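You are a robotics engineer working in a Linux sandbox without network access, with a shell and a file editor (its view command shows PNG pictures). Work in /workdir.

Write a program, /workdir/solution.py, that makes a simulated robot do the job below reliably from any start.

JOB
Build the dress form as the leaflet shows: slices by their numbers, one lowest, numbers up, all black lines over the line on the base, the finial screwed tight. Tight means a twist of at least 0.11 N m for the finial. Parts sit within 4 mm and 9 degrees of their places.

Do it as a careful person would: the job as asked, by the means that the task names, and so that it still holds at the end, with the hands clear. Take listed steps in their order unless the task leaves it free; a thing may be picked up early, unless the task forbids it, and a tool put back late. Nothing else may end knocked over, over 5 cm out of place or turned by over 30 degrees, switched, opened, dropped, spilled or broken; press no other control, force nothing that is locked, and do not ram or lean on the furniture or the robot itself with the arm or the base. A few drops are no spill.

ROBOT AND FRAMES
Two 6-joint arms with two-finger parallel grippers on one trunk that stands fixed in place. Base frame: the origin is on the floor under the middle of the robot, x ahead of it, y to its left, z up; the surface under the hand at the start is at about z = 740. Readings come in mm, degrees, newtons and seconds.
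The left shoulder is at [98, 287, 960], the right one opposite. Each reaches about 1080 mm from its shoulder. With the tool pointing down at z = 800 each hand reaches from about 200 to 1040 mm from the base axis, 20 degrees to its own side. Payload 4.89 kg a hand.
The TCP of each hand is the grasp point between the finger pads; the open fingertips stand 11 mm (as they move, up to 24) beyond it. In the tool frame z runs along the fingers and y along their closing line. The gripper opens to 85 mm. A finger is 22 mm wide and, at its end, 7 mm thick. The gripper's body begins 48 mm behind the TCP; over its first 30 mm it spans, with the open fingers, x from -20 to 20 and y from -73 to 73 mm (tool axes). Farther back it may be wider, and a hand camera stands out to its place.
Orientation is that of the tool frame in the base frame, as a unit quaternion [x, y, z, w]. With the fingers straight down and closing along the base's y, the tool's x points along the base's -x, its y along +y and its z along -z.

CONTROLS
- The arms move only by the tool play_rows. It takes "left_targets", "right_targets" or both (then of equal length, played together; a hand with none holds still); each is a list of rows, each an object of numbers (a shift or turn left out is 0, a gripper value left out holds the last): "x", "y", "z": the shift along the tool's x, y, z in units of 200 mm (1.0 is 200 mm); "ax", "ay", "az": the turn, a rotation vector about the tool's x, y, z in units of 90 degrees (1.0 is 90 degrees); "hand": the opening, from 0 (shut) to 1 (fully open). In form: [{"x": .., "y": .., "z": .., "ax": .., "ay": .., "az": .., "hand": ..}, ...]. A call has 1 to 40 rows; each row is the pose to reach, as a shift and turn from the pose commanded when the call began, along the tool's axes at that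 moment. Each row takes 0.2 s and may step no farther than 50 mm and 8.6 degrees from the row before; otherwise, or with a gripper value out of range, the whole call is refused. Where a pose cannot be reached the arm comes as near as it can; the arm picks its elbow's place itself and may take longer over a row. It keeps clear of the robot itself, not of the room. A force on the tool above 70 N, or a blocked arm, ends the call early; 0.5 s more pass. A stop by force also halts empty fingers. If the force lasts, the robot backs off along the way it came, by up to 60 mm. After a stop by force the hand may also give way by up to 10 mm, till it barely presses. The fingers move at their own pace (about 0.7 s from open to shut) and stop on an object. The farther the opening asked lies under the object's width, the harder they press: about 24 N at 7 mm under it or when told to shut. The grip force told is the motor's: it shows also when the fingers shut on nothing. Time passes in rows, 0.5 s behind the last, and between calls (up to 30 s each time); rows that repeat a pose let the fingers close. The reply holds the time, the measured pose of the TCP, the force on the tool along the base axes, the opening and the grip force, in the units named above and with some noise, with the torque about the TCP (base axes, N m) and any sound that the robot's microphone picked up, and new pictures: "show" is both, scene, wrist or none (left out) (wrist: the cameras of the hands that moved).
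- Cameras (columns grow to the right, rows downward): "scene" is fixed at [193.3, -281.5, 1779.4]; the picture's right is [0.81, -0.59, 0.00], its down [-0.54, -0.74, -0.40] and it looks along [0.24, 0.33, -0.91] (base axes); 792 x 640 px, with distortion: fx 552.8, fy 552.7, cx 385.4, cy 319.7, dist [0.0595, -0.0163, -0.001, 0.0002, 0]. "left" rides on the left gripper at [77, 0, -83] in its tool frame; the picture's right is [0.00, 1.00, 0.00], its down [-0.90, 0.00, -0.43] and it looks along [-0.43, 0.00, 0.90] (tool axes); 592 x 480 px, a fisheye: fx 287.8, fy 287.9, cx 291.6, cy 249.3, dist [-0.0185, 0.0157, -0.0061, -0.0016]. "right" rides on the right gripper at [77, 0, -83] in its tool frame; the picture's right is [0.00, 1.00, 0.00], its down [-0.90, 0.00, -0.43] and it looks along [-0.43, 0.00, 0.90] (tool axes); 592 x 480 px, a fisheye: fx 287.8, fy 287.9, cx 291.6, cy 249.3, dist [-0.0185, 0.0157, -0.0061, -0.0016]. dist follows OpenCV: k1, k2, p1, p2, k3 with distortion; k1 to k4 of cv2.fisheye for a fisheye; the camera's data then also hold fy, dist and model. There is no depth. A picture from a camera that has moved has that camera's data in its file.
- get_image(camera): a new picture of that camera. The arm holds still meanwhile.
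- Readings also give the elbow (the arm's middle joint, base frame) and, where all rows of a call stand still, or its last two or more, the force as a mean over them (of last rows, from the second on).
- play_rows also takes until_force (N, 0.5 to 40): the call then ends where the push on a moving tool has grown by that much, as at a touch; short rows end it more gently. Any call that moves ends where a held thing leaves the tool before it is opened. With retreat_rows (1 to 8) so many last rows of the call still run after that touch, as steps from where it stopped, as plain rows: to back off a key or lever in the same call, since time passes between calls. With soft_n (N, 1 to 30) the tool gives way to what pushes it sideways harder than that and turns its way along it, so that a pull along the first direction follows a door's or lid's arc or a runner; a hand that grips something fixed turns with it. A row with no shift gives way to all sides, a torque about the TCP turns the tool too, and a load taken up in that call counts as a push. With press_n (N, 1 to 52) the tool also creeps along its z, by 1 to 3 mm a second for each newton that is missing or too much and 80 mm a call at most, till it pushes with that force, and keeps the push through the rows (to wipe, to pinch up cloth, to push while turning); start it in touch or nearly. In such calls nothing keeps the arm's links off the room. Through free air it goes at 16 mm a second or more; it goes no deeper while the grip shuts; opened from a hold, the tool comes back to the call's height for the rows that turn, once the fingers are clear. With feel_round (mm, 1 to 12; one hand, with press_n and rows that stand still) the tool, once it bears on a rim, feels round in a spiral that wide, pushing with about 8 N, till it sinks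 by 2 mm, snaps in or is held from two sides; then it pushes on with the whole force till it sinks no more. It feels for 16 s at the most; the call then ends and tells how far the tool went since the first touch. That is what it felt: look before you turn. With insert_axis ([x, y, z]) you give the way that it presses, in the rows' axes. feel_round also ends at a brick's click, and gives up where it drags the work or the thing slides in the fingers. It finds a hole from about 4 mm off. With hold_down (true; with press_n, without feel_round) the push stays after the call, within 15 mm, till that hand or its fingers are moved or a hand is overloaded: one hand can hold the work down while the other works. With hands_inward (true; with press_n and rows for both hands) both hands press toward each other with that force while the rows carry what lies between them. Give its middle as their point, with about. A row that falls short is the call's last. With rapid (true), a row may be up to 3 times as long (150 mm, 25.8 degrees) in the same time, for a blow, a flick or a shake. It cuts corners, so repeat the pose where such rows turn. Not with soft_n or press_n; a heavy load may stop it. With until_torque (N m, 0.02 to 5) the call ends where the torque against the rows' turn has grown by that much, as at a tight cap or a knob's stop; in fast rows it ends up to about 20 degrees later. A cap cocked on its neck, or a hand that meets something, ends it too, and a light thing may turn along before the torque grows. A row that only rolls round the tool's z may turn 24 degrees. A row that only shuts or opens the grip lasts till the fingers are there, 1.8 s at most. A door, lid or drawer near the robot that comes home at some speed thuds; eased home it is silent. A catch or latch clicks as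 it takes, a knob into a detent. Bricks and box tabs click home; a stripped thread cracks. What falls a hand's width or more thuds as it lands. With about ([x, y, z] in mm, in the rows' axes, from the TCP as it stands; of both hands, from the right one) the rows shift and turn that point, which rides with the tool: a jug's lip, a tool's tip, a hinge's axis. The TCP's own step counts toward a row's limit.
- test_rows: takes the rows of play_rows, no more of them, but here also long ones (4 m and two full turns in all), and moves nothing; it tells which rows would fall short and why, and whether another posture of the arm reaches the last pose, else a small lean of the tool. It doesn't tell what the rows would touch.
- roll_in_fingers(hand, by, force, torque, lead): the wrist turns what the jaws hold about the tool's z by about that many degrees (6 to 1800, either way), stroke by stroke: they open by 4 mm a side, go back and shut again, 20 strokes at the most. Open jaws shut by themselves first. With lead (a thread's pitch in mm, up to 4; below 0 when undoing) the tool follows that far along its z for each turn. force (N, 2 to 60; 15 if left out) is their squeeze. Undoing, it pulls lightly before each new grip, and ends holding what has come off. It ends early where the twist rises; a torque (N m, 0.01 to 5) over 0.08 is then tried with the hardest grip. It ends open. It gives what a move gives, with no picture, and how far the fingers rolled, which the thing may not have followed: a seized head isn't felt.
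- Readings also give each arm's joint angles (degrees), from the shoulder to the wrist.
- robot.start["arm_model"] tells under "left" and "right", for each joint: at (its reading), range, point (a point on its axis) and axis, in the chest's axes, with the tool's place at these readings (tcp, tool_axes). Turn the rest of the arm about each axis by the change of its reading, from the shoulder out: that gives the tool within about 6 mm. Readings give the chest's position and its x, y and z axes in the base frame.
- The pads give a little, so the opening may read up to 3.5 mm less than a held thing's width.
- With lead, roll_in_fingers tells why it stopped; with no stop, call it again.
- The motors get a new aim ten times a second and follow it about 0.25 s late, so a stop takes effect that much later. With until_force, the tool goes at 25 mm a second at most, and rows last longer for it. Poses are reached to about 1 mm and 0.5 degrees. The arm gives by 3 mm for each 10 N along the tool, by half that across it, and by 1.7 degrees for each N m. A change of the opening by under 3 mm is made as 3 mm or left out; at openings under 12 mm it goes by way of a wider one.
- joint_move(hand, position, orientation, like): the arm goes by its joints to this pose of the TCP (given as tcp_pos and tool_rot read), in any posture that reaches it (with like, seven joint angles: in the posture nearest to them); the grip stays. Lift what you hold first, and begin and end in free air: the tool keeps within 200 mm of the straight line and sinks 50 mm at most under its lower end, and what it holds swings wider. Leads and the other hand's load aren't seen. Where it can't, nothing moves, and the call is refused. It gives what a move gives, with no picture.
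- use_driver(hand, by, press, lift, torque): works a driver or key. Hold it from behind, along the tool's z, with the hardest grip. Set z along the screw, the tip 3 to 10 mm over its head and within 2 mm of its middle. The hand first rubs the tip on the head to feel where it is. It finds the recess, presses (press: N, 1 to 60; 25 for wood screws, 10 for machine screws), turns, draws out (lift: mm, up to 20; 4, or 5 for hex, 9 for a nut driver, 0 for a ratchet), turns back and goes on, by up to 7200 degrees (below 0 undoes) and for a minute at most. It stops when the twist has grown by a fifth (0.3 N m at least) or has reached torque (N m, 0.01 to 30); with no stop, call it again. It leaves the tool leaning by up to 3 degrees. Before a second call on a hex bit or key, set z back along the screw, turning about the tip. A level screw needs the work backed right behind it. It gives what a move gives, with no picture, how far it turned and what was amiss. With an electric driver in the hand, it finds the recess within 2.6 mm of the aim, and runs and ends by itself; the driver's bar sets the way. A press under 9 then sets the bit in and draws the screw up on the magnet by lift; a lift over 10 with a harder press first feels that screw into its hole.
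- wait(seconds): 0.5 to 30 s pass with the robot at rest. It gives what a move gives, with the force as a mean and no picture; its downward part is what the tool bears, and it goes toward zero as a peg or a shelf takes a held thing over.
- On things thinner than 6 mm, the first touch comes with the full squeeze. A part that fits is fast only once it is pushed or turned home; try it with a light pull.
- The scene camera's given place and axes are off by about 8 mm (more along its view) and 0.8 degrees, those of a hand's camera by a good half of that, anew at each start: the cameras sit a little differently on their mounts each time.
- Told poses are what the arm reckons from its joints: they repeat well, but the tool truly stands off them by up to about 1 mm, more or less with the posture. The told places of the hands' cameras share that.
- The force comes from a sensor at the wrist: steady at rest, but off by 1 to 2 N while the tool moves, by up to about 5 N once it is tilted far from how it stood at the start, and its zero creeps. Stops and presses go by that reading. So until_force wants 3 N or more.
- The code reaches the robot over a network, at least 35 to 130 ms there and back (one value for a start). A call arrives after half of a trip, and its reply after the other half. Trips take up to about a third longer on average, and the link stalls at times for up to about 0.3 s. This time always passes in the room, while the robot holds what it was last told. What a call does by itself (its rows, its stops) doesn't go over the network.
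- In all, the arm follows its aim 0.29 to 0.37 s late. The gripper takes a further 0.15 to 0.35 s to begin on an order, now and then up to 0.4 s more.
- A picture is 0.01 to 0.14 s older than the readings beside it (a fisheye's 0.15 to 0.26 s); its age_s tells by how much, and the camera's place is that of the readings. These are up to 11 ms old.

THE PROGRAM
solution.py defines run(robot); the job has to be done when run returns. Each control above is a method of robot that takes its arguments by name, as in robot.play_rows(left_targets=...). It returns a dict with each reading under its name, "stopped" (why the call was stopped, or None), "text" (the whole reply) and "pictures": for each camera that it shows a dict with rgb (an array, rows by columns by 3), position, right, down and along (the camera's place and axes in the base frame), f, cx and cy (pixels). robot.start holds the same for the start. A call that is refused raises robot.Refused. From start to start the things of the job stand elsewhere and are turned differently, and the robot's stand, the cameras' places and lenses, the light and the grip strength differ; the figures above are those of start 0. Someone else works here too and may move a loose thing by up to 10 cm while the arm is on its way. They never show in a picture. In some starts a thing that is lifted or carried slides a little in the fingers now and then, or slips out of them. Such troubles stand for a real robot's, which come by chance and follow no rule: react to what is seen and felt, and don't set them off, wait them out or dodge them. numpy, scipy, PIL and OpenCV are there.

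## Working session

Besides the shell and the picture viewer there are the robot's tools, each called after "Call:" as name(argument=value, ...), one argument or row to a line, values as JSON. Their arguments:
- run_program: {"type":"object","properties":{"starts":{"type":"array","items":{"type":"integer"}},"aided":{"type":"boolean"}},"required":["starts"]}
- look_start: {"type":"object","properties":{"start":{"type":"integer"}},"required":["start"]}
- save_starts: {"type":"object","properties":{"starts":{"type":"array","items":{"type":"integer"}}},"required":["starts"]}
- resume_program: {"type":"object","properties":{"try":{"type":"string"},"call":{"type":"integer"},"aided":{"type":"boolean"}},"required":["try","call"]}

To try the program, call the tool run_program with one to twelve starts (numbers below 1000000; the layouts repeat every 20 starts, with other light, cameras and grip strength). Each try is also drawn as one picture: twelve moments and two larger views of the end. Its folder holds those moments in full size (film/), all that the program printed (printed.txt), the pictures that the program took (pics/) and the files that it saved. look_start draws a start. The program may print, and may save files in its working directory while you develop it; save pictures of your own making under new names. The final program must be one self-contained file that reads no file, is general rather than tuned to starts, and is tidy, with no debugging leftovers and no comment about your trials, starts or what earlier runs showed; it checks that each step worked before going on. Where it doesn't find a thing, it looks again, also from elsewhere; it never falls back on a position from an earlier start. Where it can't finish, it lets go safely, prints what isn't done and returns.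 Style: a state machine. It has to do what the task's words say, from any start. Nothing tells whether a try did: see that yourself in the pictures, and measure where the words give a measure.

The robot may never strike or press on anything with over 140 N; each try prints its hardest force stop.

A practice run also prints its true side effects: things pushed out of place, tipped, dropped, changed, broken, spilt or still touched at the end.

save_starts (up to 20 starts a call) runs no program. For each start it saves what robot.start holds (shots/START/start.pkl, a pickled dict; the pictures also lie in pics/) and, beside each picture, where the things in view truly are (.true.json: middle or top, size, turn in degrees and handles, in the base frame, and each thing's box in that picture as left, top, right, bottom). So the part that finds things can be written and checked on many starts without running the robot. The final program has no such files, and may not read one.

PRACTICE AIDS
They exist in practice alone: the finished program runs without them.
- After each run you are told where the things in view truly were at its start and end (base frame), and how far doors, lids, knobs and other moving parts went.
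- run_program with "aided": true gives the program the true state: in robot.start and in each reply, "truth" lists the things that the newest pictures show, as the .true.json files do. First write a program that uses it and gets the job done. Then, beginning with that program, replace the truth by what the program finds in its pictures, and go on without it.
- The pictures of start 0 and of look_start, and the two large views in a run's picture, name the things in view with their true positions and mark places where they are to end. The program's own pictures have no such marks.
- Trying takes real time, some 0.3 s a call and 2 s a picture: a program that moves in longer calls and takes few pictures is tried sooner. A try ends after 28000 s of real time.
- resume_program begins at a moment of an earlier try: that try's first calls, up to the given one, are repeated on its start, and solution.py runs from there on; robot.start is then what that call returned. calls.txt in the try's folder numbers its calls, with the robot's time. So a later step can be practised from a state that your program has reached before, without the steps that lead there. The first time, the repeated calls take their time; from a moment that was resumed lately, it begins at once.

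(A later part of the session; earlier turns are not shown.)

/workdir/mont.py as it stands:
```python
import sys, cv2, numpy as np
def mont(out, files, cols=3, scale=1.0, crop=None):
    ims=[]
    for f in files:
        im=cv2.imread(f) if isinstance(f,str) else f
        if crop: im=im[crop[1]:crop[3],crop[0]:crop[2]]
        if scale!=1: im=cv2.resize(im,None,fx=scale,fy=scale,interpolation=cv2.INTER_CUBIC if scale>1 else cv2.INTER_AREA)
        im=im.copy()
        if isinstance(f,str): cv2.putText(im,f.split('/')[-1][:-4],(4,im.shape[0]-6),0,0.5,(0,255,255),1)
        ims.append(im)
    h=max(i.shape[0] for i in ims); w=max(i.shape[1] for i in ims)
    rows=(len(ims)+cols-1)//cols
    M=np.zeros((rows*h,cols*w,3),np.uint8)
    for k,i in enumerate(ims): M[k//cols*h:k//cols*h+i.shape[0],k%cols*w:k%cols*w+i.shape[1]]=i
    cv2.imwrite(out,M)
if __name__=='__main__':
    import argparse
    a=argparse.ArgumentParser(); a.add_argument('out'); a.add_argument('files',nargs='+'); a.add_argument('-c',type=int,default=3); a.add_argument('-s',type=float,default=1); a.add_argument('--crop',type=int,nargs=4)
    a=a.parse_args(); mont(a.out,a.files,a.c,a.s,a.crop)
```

View /workdir/tmp/a.png

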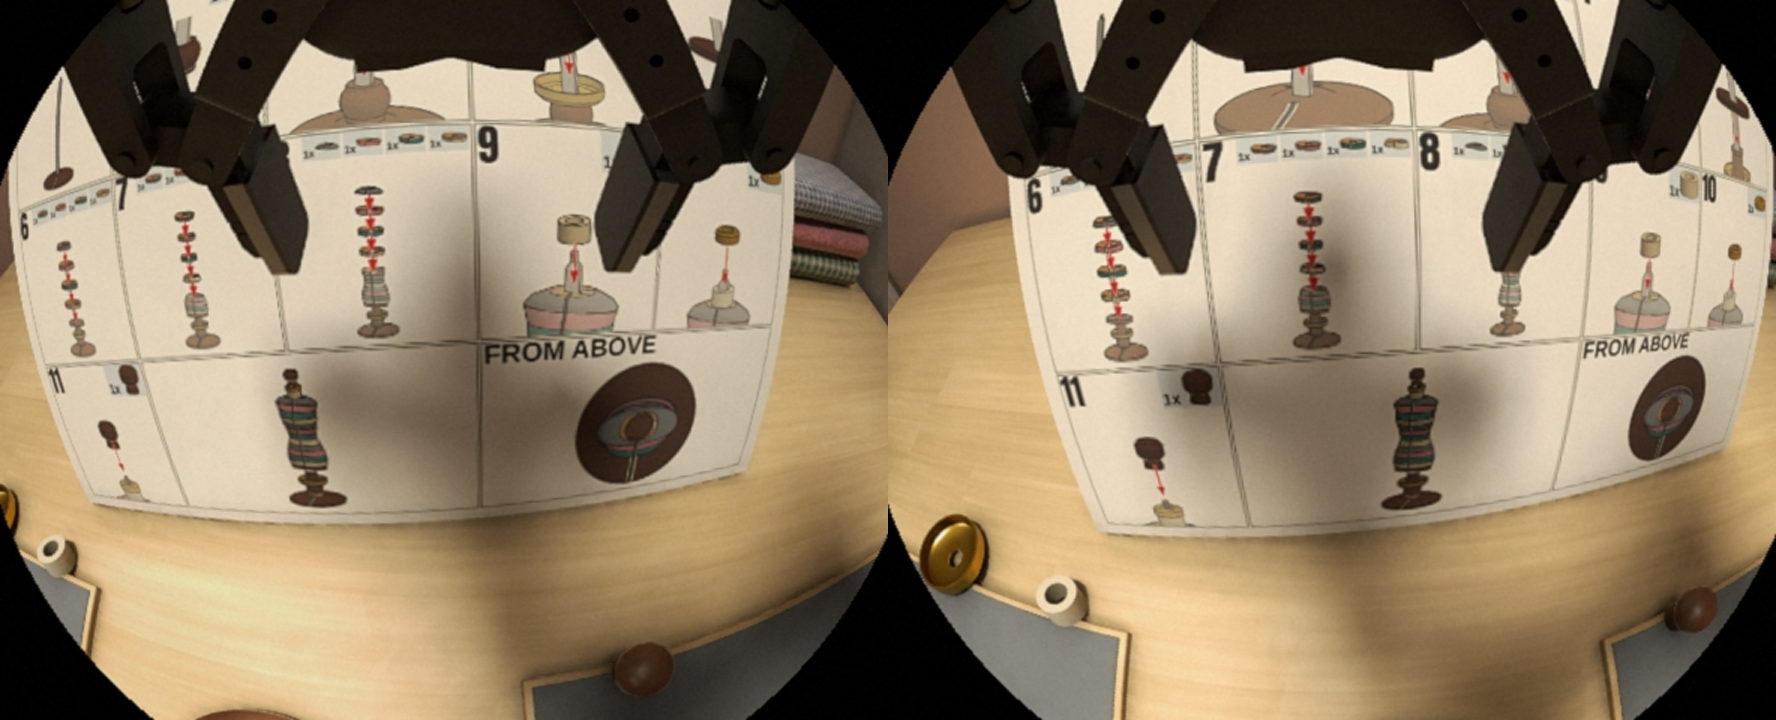

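View /workdir/tmp/b.png

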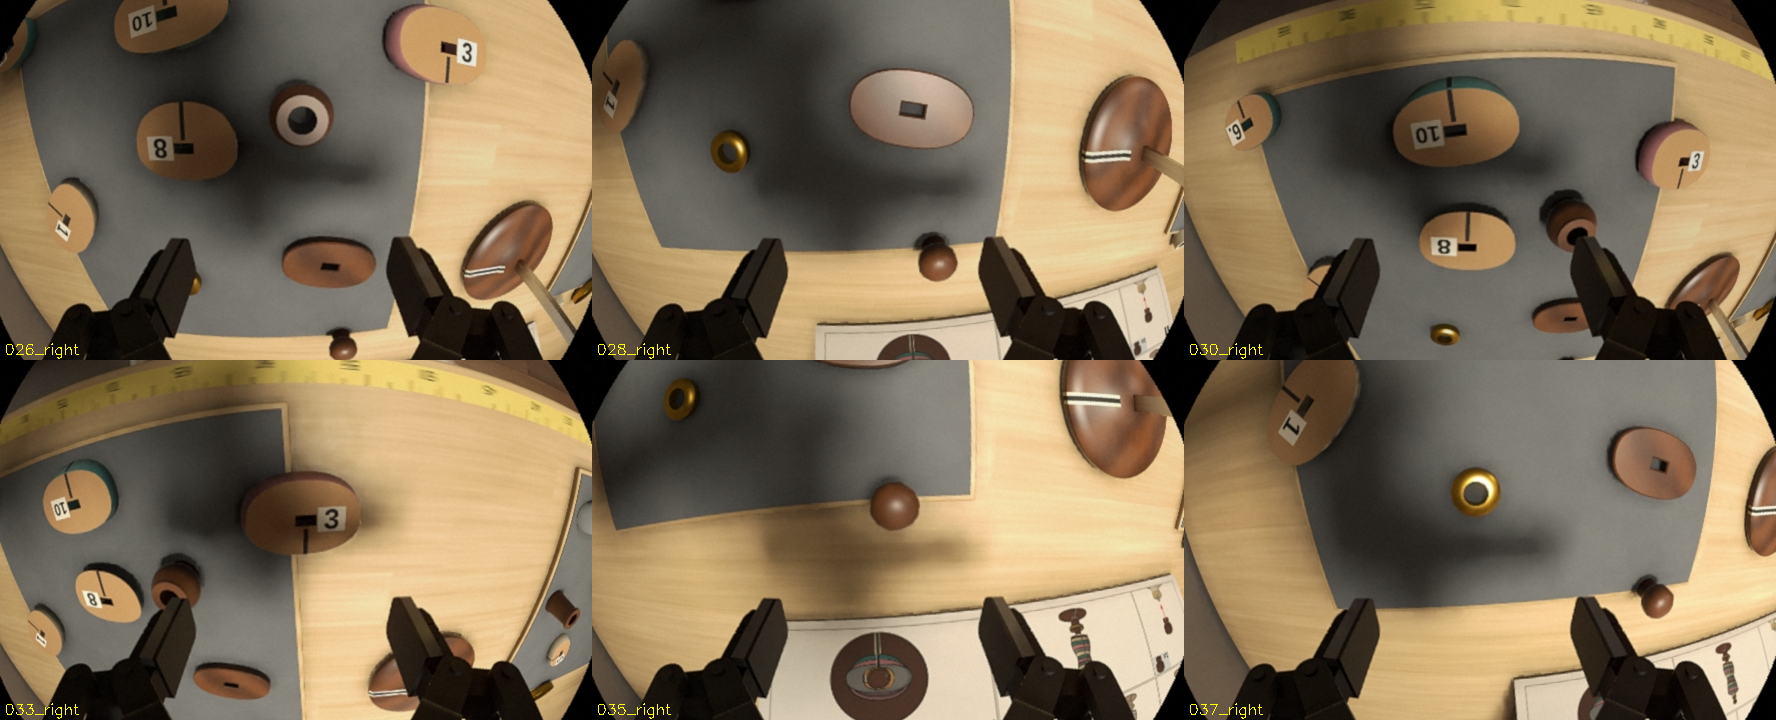

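View /workdir/tmp/c.png

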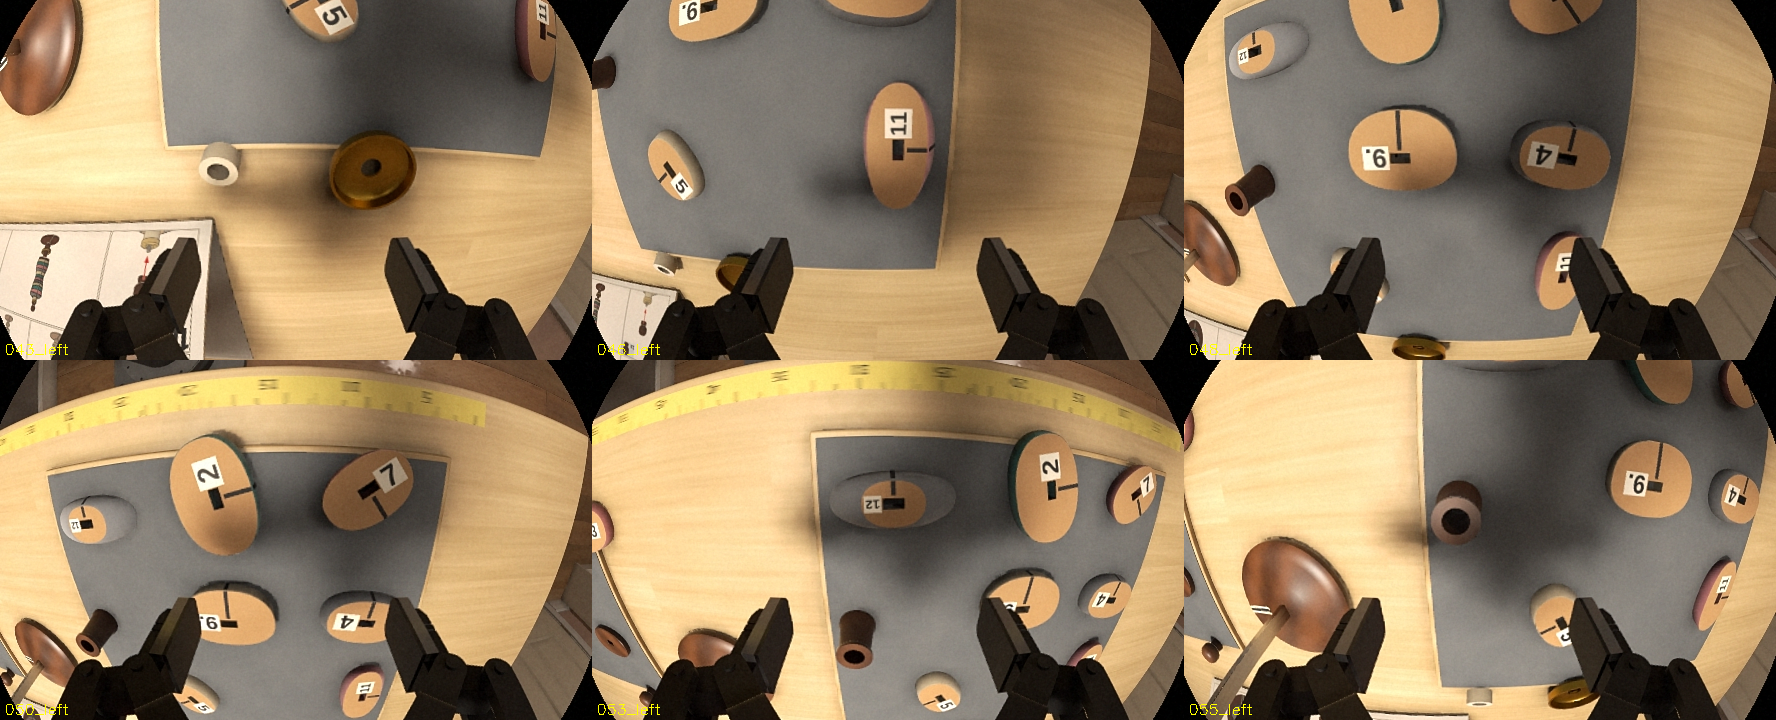

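View /workdir/tmp/d.png

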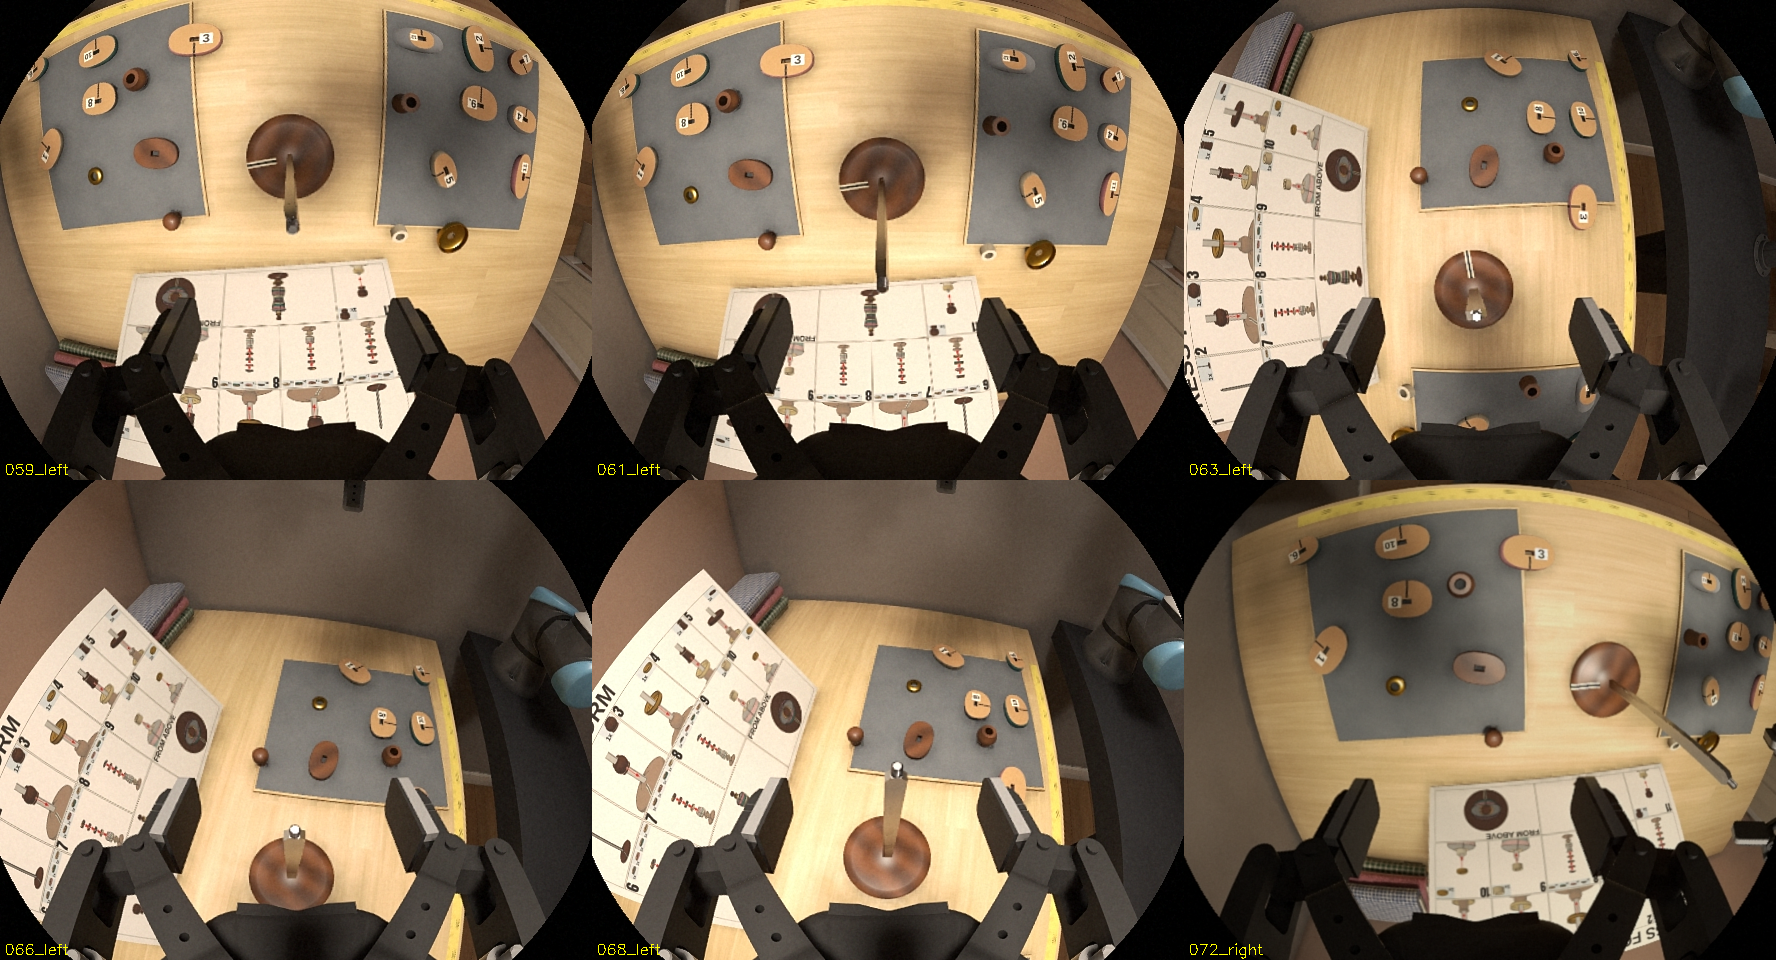

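```bash
cd /workdir && cat > z.py <<'E'
import sys,cv2,numpy as np
from mont import mont
# z.py out half scale cols file:x:y ...
out,half,sc,cols=sys.argv[1],int(sys.argv[2]),float(sys.argv[3]),int(sys.argv[4])
ims=[]
for a in sys.argv[5:]:
    f,x,y=a.split(':'); im=cv2.imread(f); x,y=int(x),int(y)
    im=cv2.copyMakeBorder(im,half,half,half,half,0)
    ims.append(cv2.resize(im[y:y+2*half,x:x+2*half],None,fx=sc,fy=sc,interpolation=cv2.INTER_CUBIC))
mont(out,ims,cols)
E
P=runs/003_start0/pics; python3 z.py tmp/a.png 30 5 6 $P/059_left.png:292:220 $P/061_left.png:290:275 $P/063_left.png:292:310 $P/066_left.png:294:358 $P/068_left.png:304:297 $P/072_right.png:538:295 $P/028_right.png:345:318 $P/026_right.png:342:400 $P/030_right.png:387:282 $P/053_left.png:263:340 $P/033_right.png:563:310 $P/048_left.png:66:250 $P/037_right.png:292:192 $P/028_right.png:138:210 $P/043_left.png:219:224 $P/028_right.png:321:168 $P/053_left.png:297:203 $P/048_left.png:210:215
python3 -c "
import cv2,numpy as np
a=cv2.imread('runs/003_start0/pics/006_right.png')[::-1,::-1][60:330,60:540]
b=cv2.imread('shots/3/pics/000_scene.png')[130:440,0:340]
c=cv2.imread('shots/13/pics/000_scene.png')[0:220,270:600]
from mont import mont
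mont('tmp/b.png',[cv2.resize(c,None,fx=3,fy=3,interpolation=cv2.INTER_CUBIC),cv2.resize(b,None,fx=2.3,fy=2.3,interpolation=cv2.INTER_CUBIC)],2)"
```

```text
(no output)
```

View /workdir/tmp/a.png

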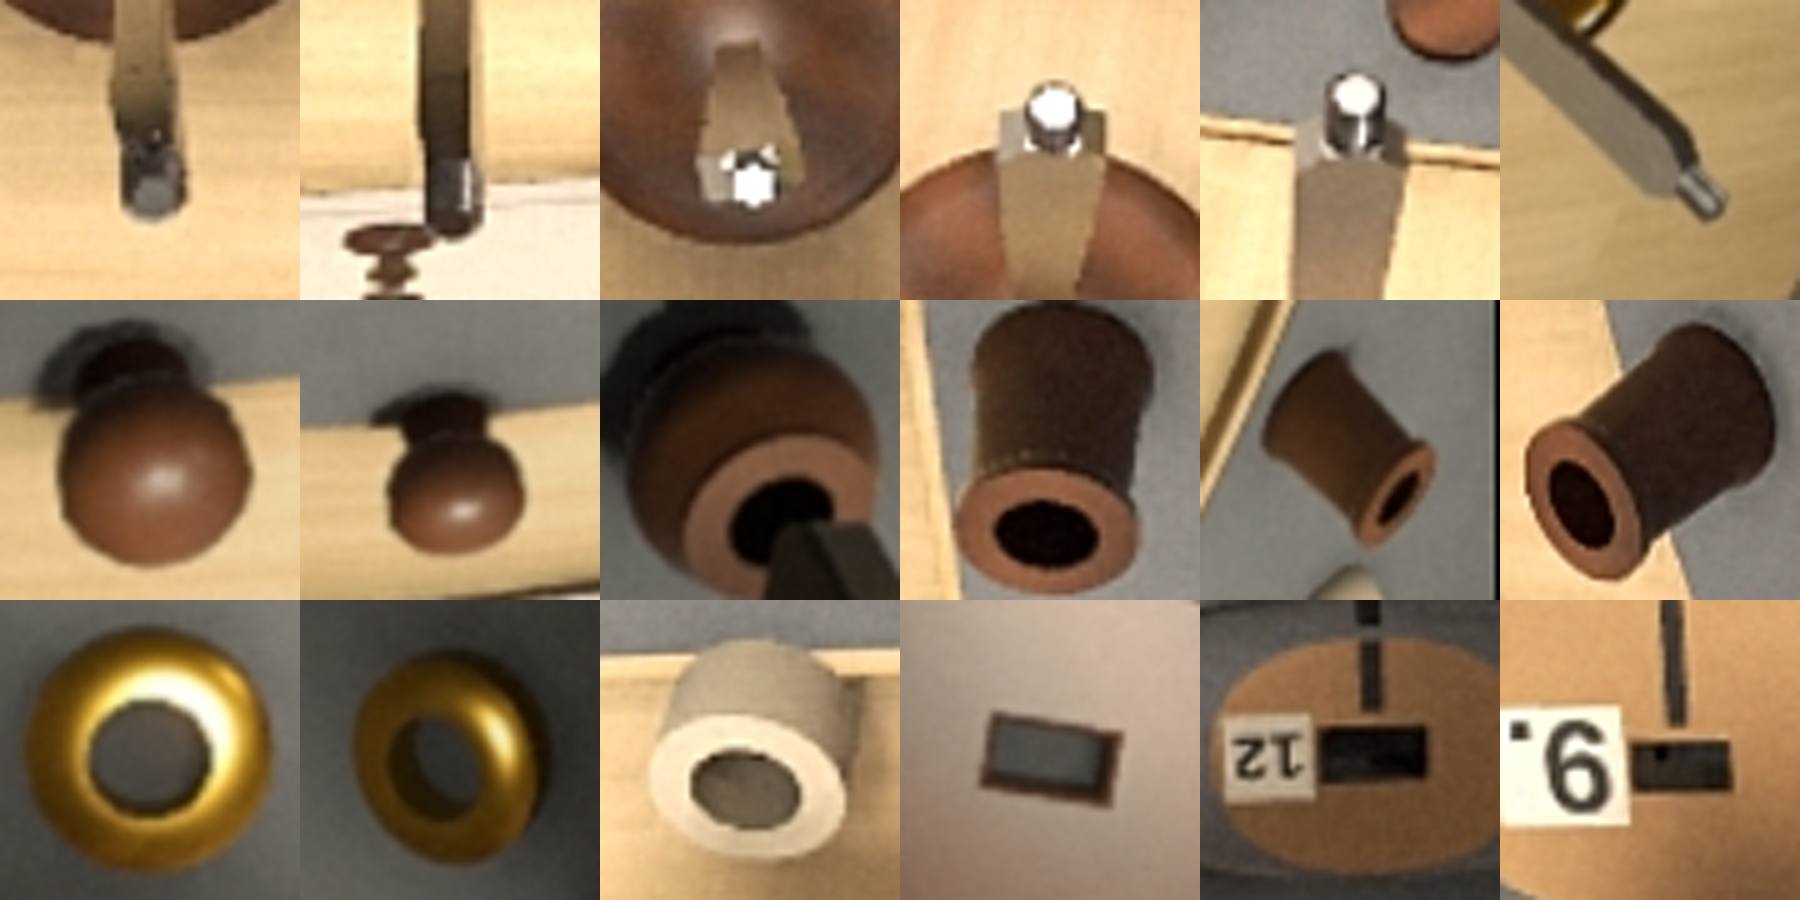

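View /workdir/tmp/b.png

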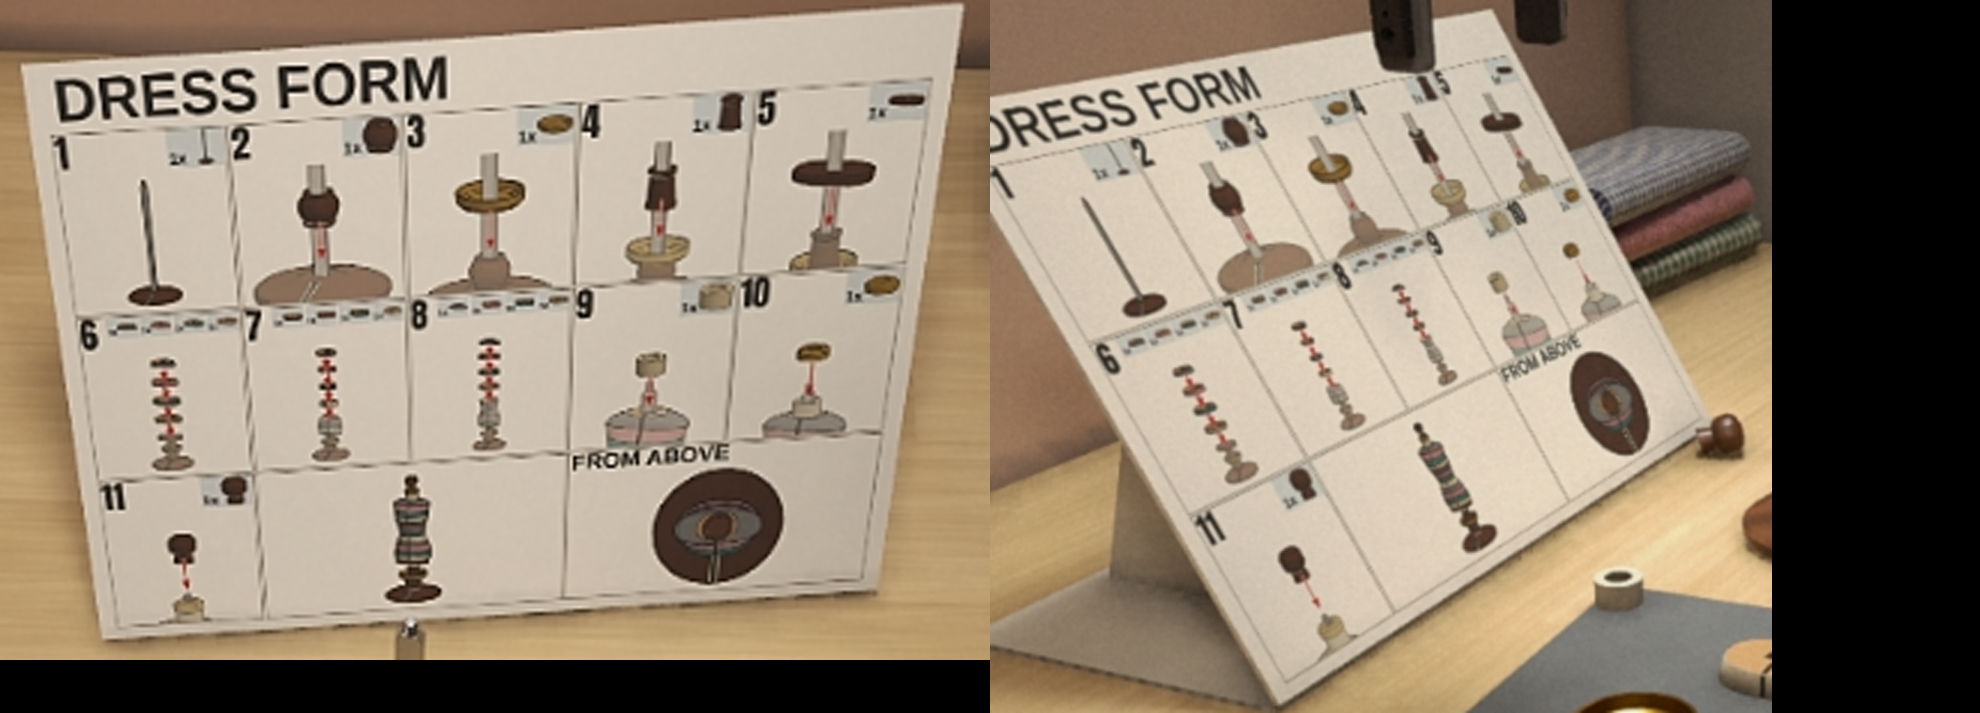

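```bash
cd /workdir && cat > dev.py <<'E'
import json, pickle, glob, numpy as np, cv2
from mont import mont
def loadpic(f):
    p=json.load(open(f[:-4]+'.json')); p['rgb']=cv2.imread(f)[:,:,::-1].copy(); return p
def start(s): return pickle.load(open(f'/workdir/shots/{s}/start.pkl','rb'))
def truth(s):
    seen={}
    for c in ['scene','left','right']:
        for t in json.load(open(f'/workdir/shots/{s}/pics/000_{c}.true.json'))['things']: seen[(t['name'],tuple(t['centre']))]=t
    return list(seen.values())
def proj(p,P):
    R=np.array([p['right'],p['down'],p['along']]); c=(P-np.array(p['position']))@R.T
    x,y,z=c[...,0],c[...,1],c[...,2]; d=p['dist']
    if p['model']=='fisheye':
        r=np.hypot(x,y)+1e-9; t=np.arctan2(r,z); t2=t*t
        s=t*(1+t2*(d[0]+t2*(d[1]+t2*(d[2]+t2*d[3]))))/r; u,v=x*s,y*s
        u=np.where(t<1.15,u,-9)
    else:
        z=np.maximum(z,1e-3); x=x/z;y=y/z; r2=np.minimum(x*x+y*y,2); s=1+r2*(d[0]+r2*(d[1]+r2*d[4]))
        u=x*s+2*d[2]*x*y+d[3]*(r2+2*x*x); v=y*s+d[2]*(r2+2*y*y)+2*d[3]*x*y
    return np.stack([p['f']*u+p['cx'],p['fy']*v+p['cy']],-1)
def ortho(p,x0,x1,y0,y1,z,res):
    xs=np.arange(x1,x0,-res); ys=np.arange(y1,y0,-res)
    P=np.stack(np.broadcast_arrays(xs[:,None],ys[None],z),-1).astype(float); uv=proj(p,P).astype(np.float32)
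    return cv2.remap(p['rgb'],uv[...,0],uv[...,1],cv2.INTER_LINEAR)
E
python3 - <<'E'
from dev import *
ims=[]
for s in range(20):
    b=[t for t in truth(s) if t['name']=='dress form base'][0]['centre']
    im=ortho(start(s)['pictures']['scene'],b[0]-320,b[0]+600,b[1]-800,b[1]+800,745,3.4)[:,:,::-1].copy()
    cv2.putText(im,str(s),(5,25),0,0.8,(0,255,255),2); ims.append(im)
mont('tmp/a.png',ims,4)
E
```

```text
(no output)
```

View /workdir/tmp/a.png

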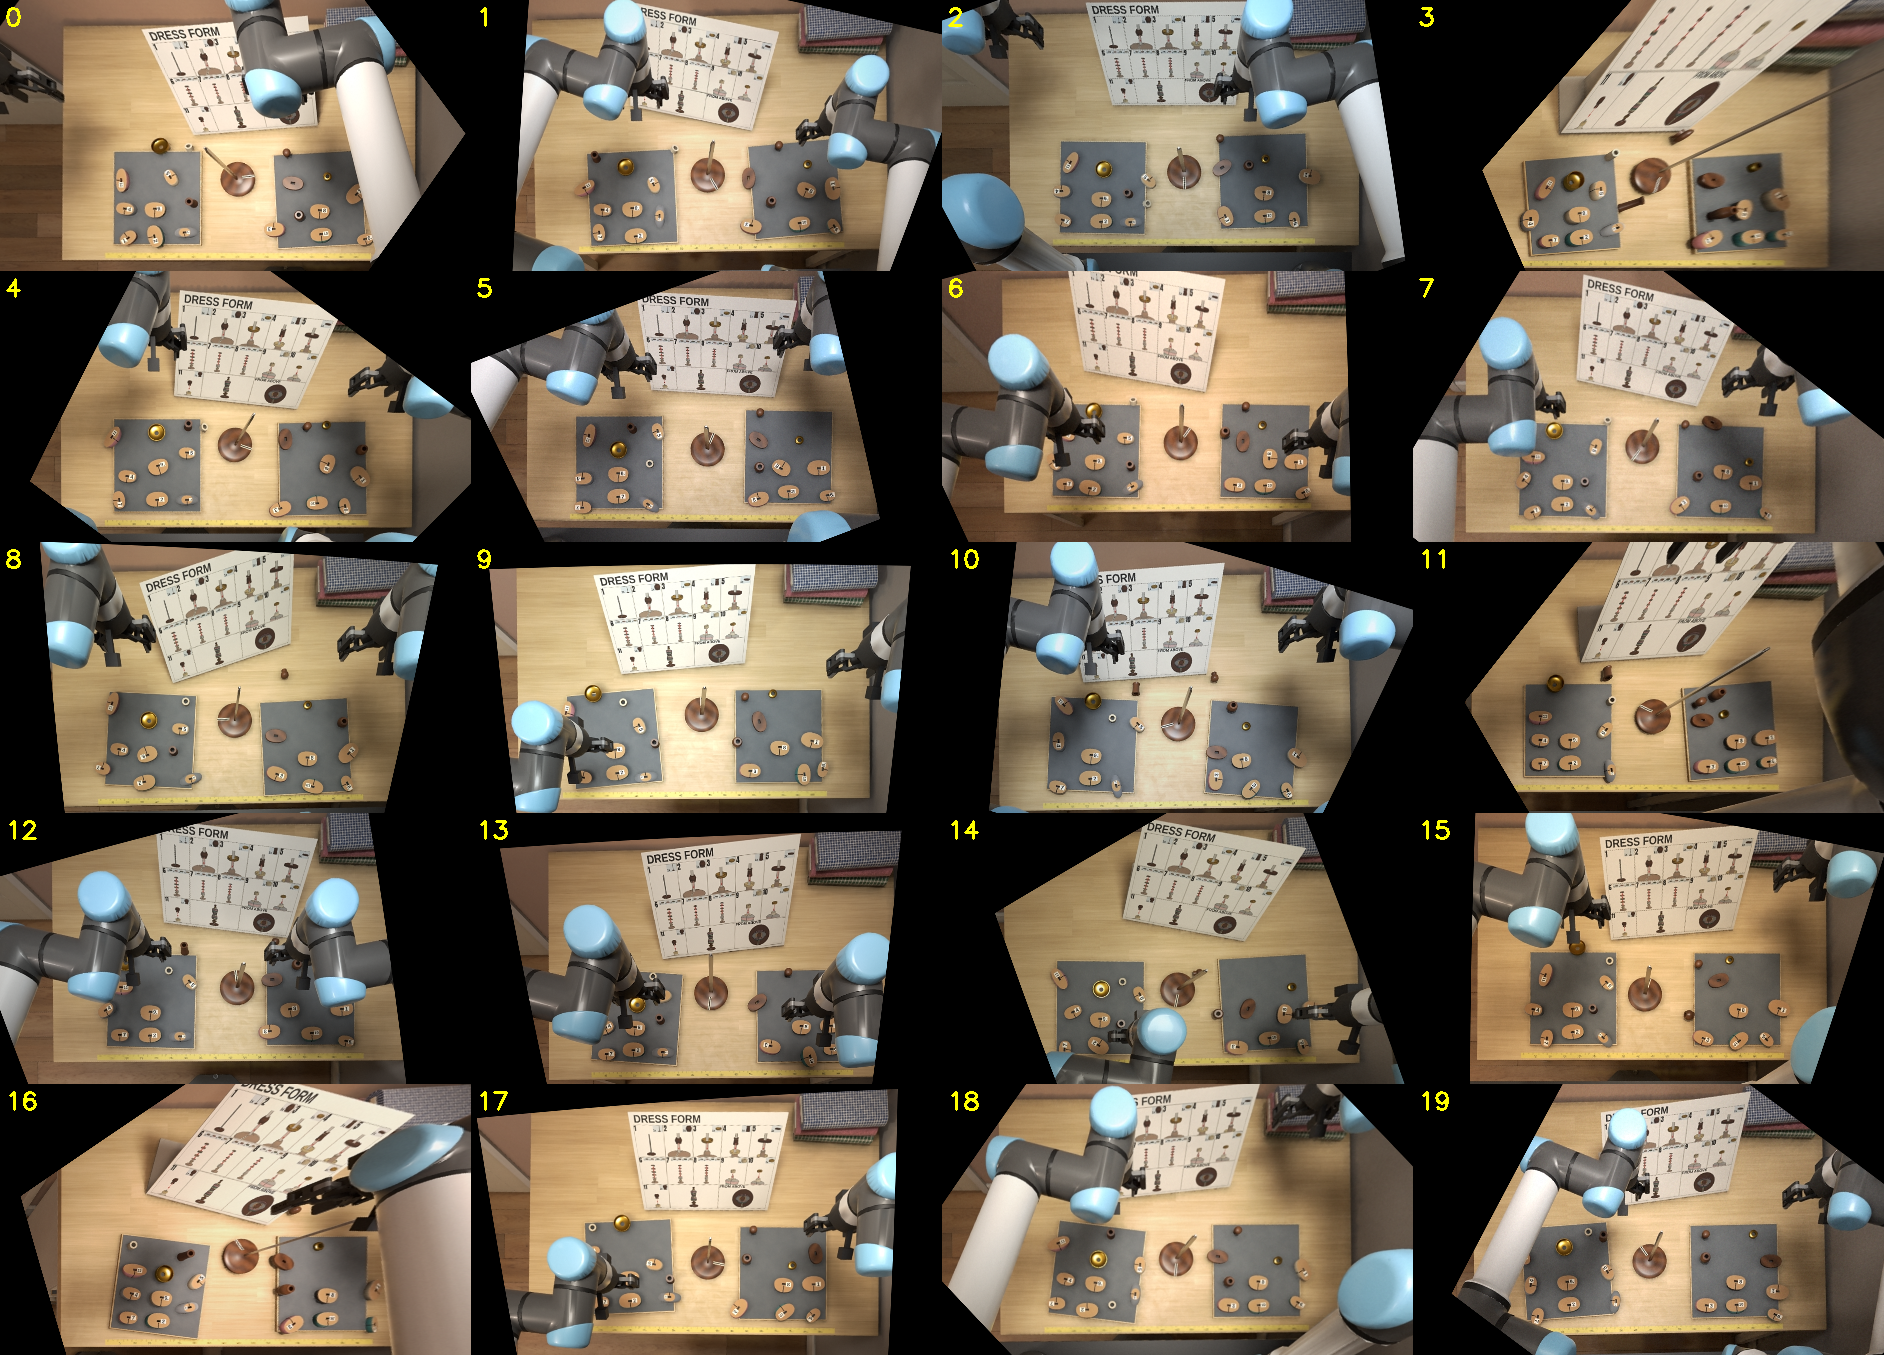

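```bash
mkdir -p /workdir/src && cd /workdir && cat > src/10_geometry.py <<'E'
# ----------------------------------------------------------------------------- geometry

UP = np.array([0.0, 0.0, 1.0])


def unit(v):
    v = np.asarray(v, float)
    return v / np.maximum(np.linalg.norm(v, axis=-1, keepdims=True), 1e-12)


def heading(degrees):
    """The level unit vector that points this way."""
    return np.array([np.cos(np.radians(degrees)), np.sin(np.radians(degrees)), 0.0])


def azimuth(v):
    return float(np.degrees(np.arctan2(v[1], v[0])))


def angle_between(a, b):
    return float(np.degrees(np.arccos(np.clip(unit(a) @ unit(b), -1, 1))))


def wrapped(degrees, period=360.0):
    return (degrees + period / 2) % period - period / 2


def turn(axis, degrees):
    return Rotation.from_rotvec(unit(axis) * np.radians(degrees)).as_matrix()


def swing(a, b):
    """The shortest rotation that takes direction a to direction b."""
    axis = np.cross(a, b)
    if np.linalg.norm(axis) < 1e-9:
        axis = np.cross(a, [0.6, 0.8, 0.0])
    return turn(axis, angle_between(a, b))


def pose(position=(0, 0, 0), rotation=None):
    T = np.eye(4)
    T[:3, 3] = position
    if rotation is not None:
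        T[:3, :3] = rotation
    return T


def inverse(T):
    return pose(-T[:3, :3].T @ T[:3, 3], T[:3, :3].T)


def apply(T, points):
    return np.asarray(points, float) @ T[:3, :3].T + T[:3, 3]


def shifted(T, shift):
    return pose(T[:3, 3] + shift, T[:3, :3])


def nudge(v):
    """A small motion: three shifts (mm) and a rotation vector (degrees)."""
    return pose(v[:3], Rotation.from_rotvec(v[3:], degrees=True).as_matrix())


def gap(A, B):
    """Distance (mm) and angle (degrees) between two poses."""
    cosine = (np.trace(A[:3, :3].T @ B[:3, :3]) - 1) / 2
    return float(np.linalg.norm(A[:3, 3] - B[:3, 3])), float(np.degrees(np.arccos(np.clip(cosine, -1, 1))))


def tool_axes(toward, lean):
    """Fingers leaning from straight down toward an azimuth, jaws level, the camera on the upper side."""
    ahead, a = heading(toward), np.radians(lean)
    z = ahead * np.sin(a) - UP * np.cos(a)
    x = ahead * np.cos(a) + UP * np.sin(a)
    return np.column_stack([x, np.cross(z, x), z])


E
cat > src/40_kinematics.py <<'E'
# ----------------------------------------------------------------------------- arm kinematics

class Kinematics:
    """Closed-form model of one arm with its elbow up and its wrist as it stands at the start.

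    The arms mirror each other, so the left one is solved as the right one in a mirrored room.
    """

    def __init__(self, side, start):
        model = start["arm_model"][side]
        points = np.array(model["point"]) + start["chest position"]
        self.mirror = np.array([1.0, -1.0 if side == "left" else 1.0, 1.0])
        self.root = points[0] * self.mirror
        across = np.array(model["axis"][1])
        self.offset = abs((points[5] - points[0]) @ across)
        self.upper = float(np.linalg.norm(np.cross(points[3] - points[0], across)))
        self.fore = float(np.linalg.norm(points[4] - points[3]))
        self.link = abs((points[6] - points[5]) @ model["axis"][5])
        self.reach = float(np.linalg.norm(np.cross(np.array(model["tcp"]) + start["chest position"] - points[5],
                                                   model["axis"][5])))
        self.limits = np.delete(np.array(model["range"]), 2, axis=0)

    def solve(self, T):
        """Joint angles and the corners of the arm from shoulder to wrist, or None out of reach."""
        x, z = T[:3, 0] * self.mirror, T[:3, 2] * self.mirror
        wrist = T[:3, 3] * self.mirror - self.reach * z
        d = wrist - self.root
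        if np.hypot(d[0], d[1]) < self.offset + 60:
            return None
        q1 = azimuth(d) - np.degrees(np.arcsin(self.offset / np.hypot(d[0], d[1])))
        out, across = heading(q1), heading(q1 + 90)
        axis = unit(np.cross(z, across))
        knuckle = wrist - self.link * axis
        end = knuckle - self.offset * across
        span = np.linalg.norm(end - self.root)
        cosine = (span ** 2 - self.upper ** 2 - self.fore ** 2) / (2 * self.upper * self.fore)
        if abs(cosine) >= 1:
            return None
        q3 = np.arccos(cosine)
        q2 = (np.arctan2((end - self.root) @ out, end[2] - self.root[2])
              - np.arctan2(self.fore * np.sin(q3), self.upper + self.fore * cosine))
        elbow = self.root + self.upper * (np.sin(q2) * out + np.cos(q2) * UP)
        q4 = np.degrees(q2 + q3 - np.arctan2(-axis[2], axis @ out))
        q5 = 180 - angle_between(z, across)
        q6 = np.degrees(np.arctan2(np.cross(-axis, x) @ z, -axis @ x))
        joints = np.array([q1, np.degrees(q2), np.degrees(q3), q4, q5, q6])
        shoulder = self.offset * across
        corners = np.array([self.root + shoulder, elbow + shoulder, elbow, end, knuckle, wrist])
        return joints, corners * self.mirror

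    def slack(self, joints):
        """Degrees left before a joint's end, a stretched elbow or a straight wrist."""
        ends = np.minimum(joints - self.limits[:, 0], self.limits[:, 1] - joints).min()
        return float(min(ends, joints[2] - 15, joints[4] - 12, 165 - joints[4]))

    def between(self, A, B, share):
        """The pose part way from A to B, rolling the way round that the last joint allows."""
        za, zb = A[:3, 2], B[:3, 2]
        bend = Rotation.from_matrix(swing(za, zb)).as_rotvec()
        T = pose(A[:3, 3] + share * (B[:3, 3] - A[:3, 3]), Rotation.from_rotvec(bend * share).as_matrix() @ A[:3, :3])
        rest = (swing(za, zb) @ A[:3, :3]).T @ B[:3, :3]
        roll = azimuth(rest[:, 0])
        first, last, unrolled = self.solve(A), self.solve(B), self.solve(pose(B[:3, 3], swing(za, zb) @ A[:3, :3]))
        if first and last and unrolled:
            carried = first[0][5] + wrapped(unrolled[0][5] - first[0][5])
            roll += 360 * round(((last[0][5] - carried) * self.mirror[1] - roll) / 360)
        return T @ pose(rotation=turn(UP, roll * share))


E
cat > head_dev.py <<'E'
import numpy as np, cv2, time, pickle
from scipy.spatial.transform import Rotation
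E
python3 - <<'E'
exec(open('head_dev.py').read()); exec(open('src/10_geometry.py').read()); exec(open('src/40_kinematics.py').read())
from dev import *
s=start(0)
for side,tests in dict(right=[([429.6,-171.8,830.4],180,0,[16.5,10.7,130.4,141.1,90.1,16.4]),([720.5,-60.4,979.7],180,-15,[20.0,31.1,79.0,124.2,95.1,19.4]),([481.0,-129.7,1079.7],150,0,[19.4,0.8,98.6,99.6,90.1,49.8])],left=[([507.8,42.6,1050.7],-90,30,[14.7,4.5,106.1,118.6,60.9,106.6]),([508.3,43.2,1039.1],-79,60,[5.1,5.9,126.9,158.7,33.7,120.3]),([530.1,420.0,829.8],180,0,[-16.6,13.6,126.7,140.2,89.9,-16.6])]).items():
    k=Kinematics(side,s); print(k.offset,k.upper,k.fore,k.link,k.reach)
    for p,a,l,q in tests: print(np.round(k.solve(pose(p,tool_axes(a,l)))[0],1),q)
E
```

```text
134.03627000000003 424.95806313067084 391.9757518010521 100.07783000000005 242.00850344284518
[ 16.4  10.7 130.5 141.2  90.   16.4] [16.5, 10.7, 130.4, 141.1, 90.1, 16.4]
[ 20.   31.1  79.  124.3  84.9  19.3] [20.0, 31.1, 79.0, 124.2, 95.1, 19.4]
[19.4  0.9 98.4 99.3 90.  49.4] [19.4, 0.8, 98.6, 99.6, 90.1, 49.8]
133.97139 425.02294212896805 392.0084437866103 99.98993000000002 242.0764642580676
[ 14.7   4.4 106.3 119.  118.9 106.9] [14.7, 4.5, 106.1, 118.6, 60.9, 106.6]
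[  5.1   5.9 126.8 158.4 146.3 120. ] [5.1, 5.9, 126.9, 158.7, 33.7, 120.3]
[-16.6  13.6 126.7 140.3  90.  -16.6] [-16.6, 13.6, 126.7, 140.2, 89.9, -16.6]
```

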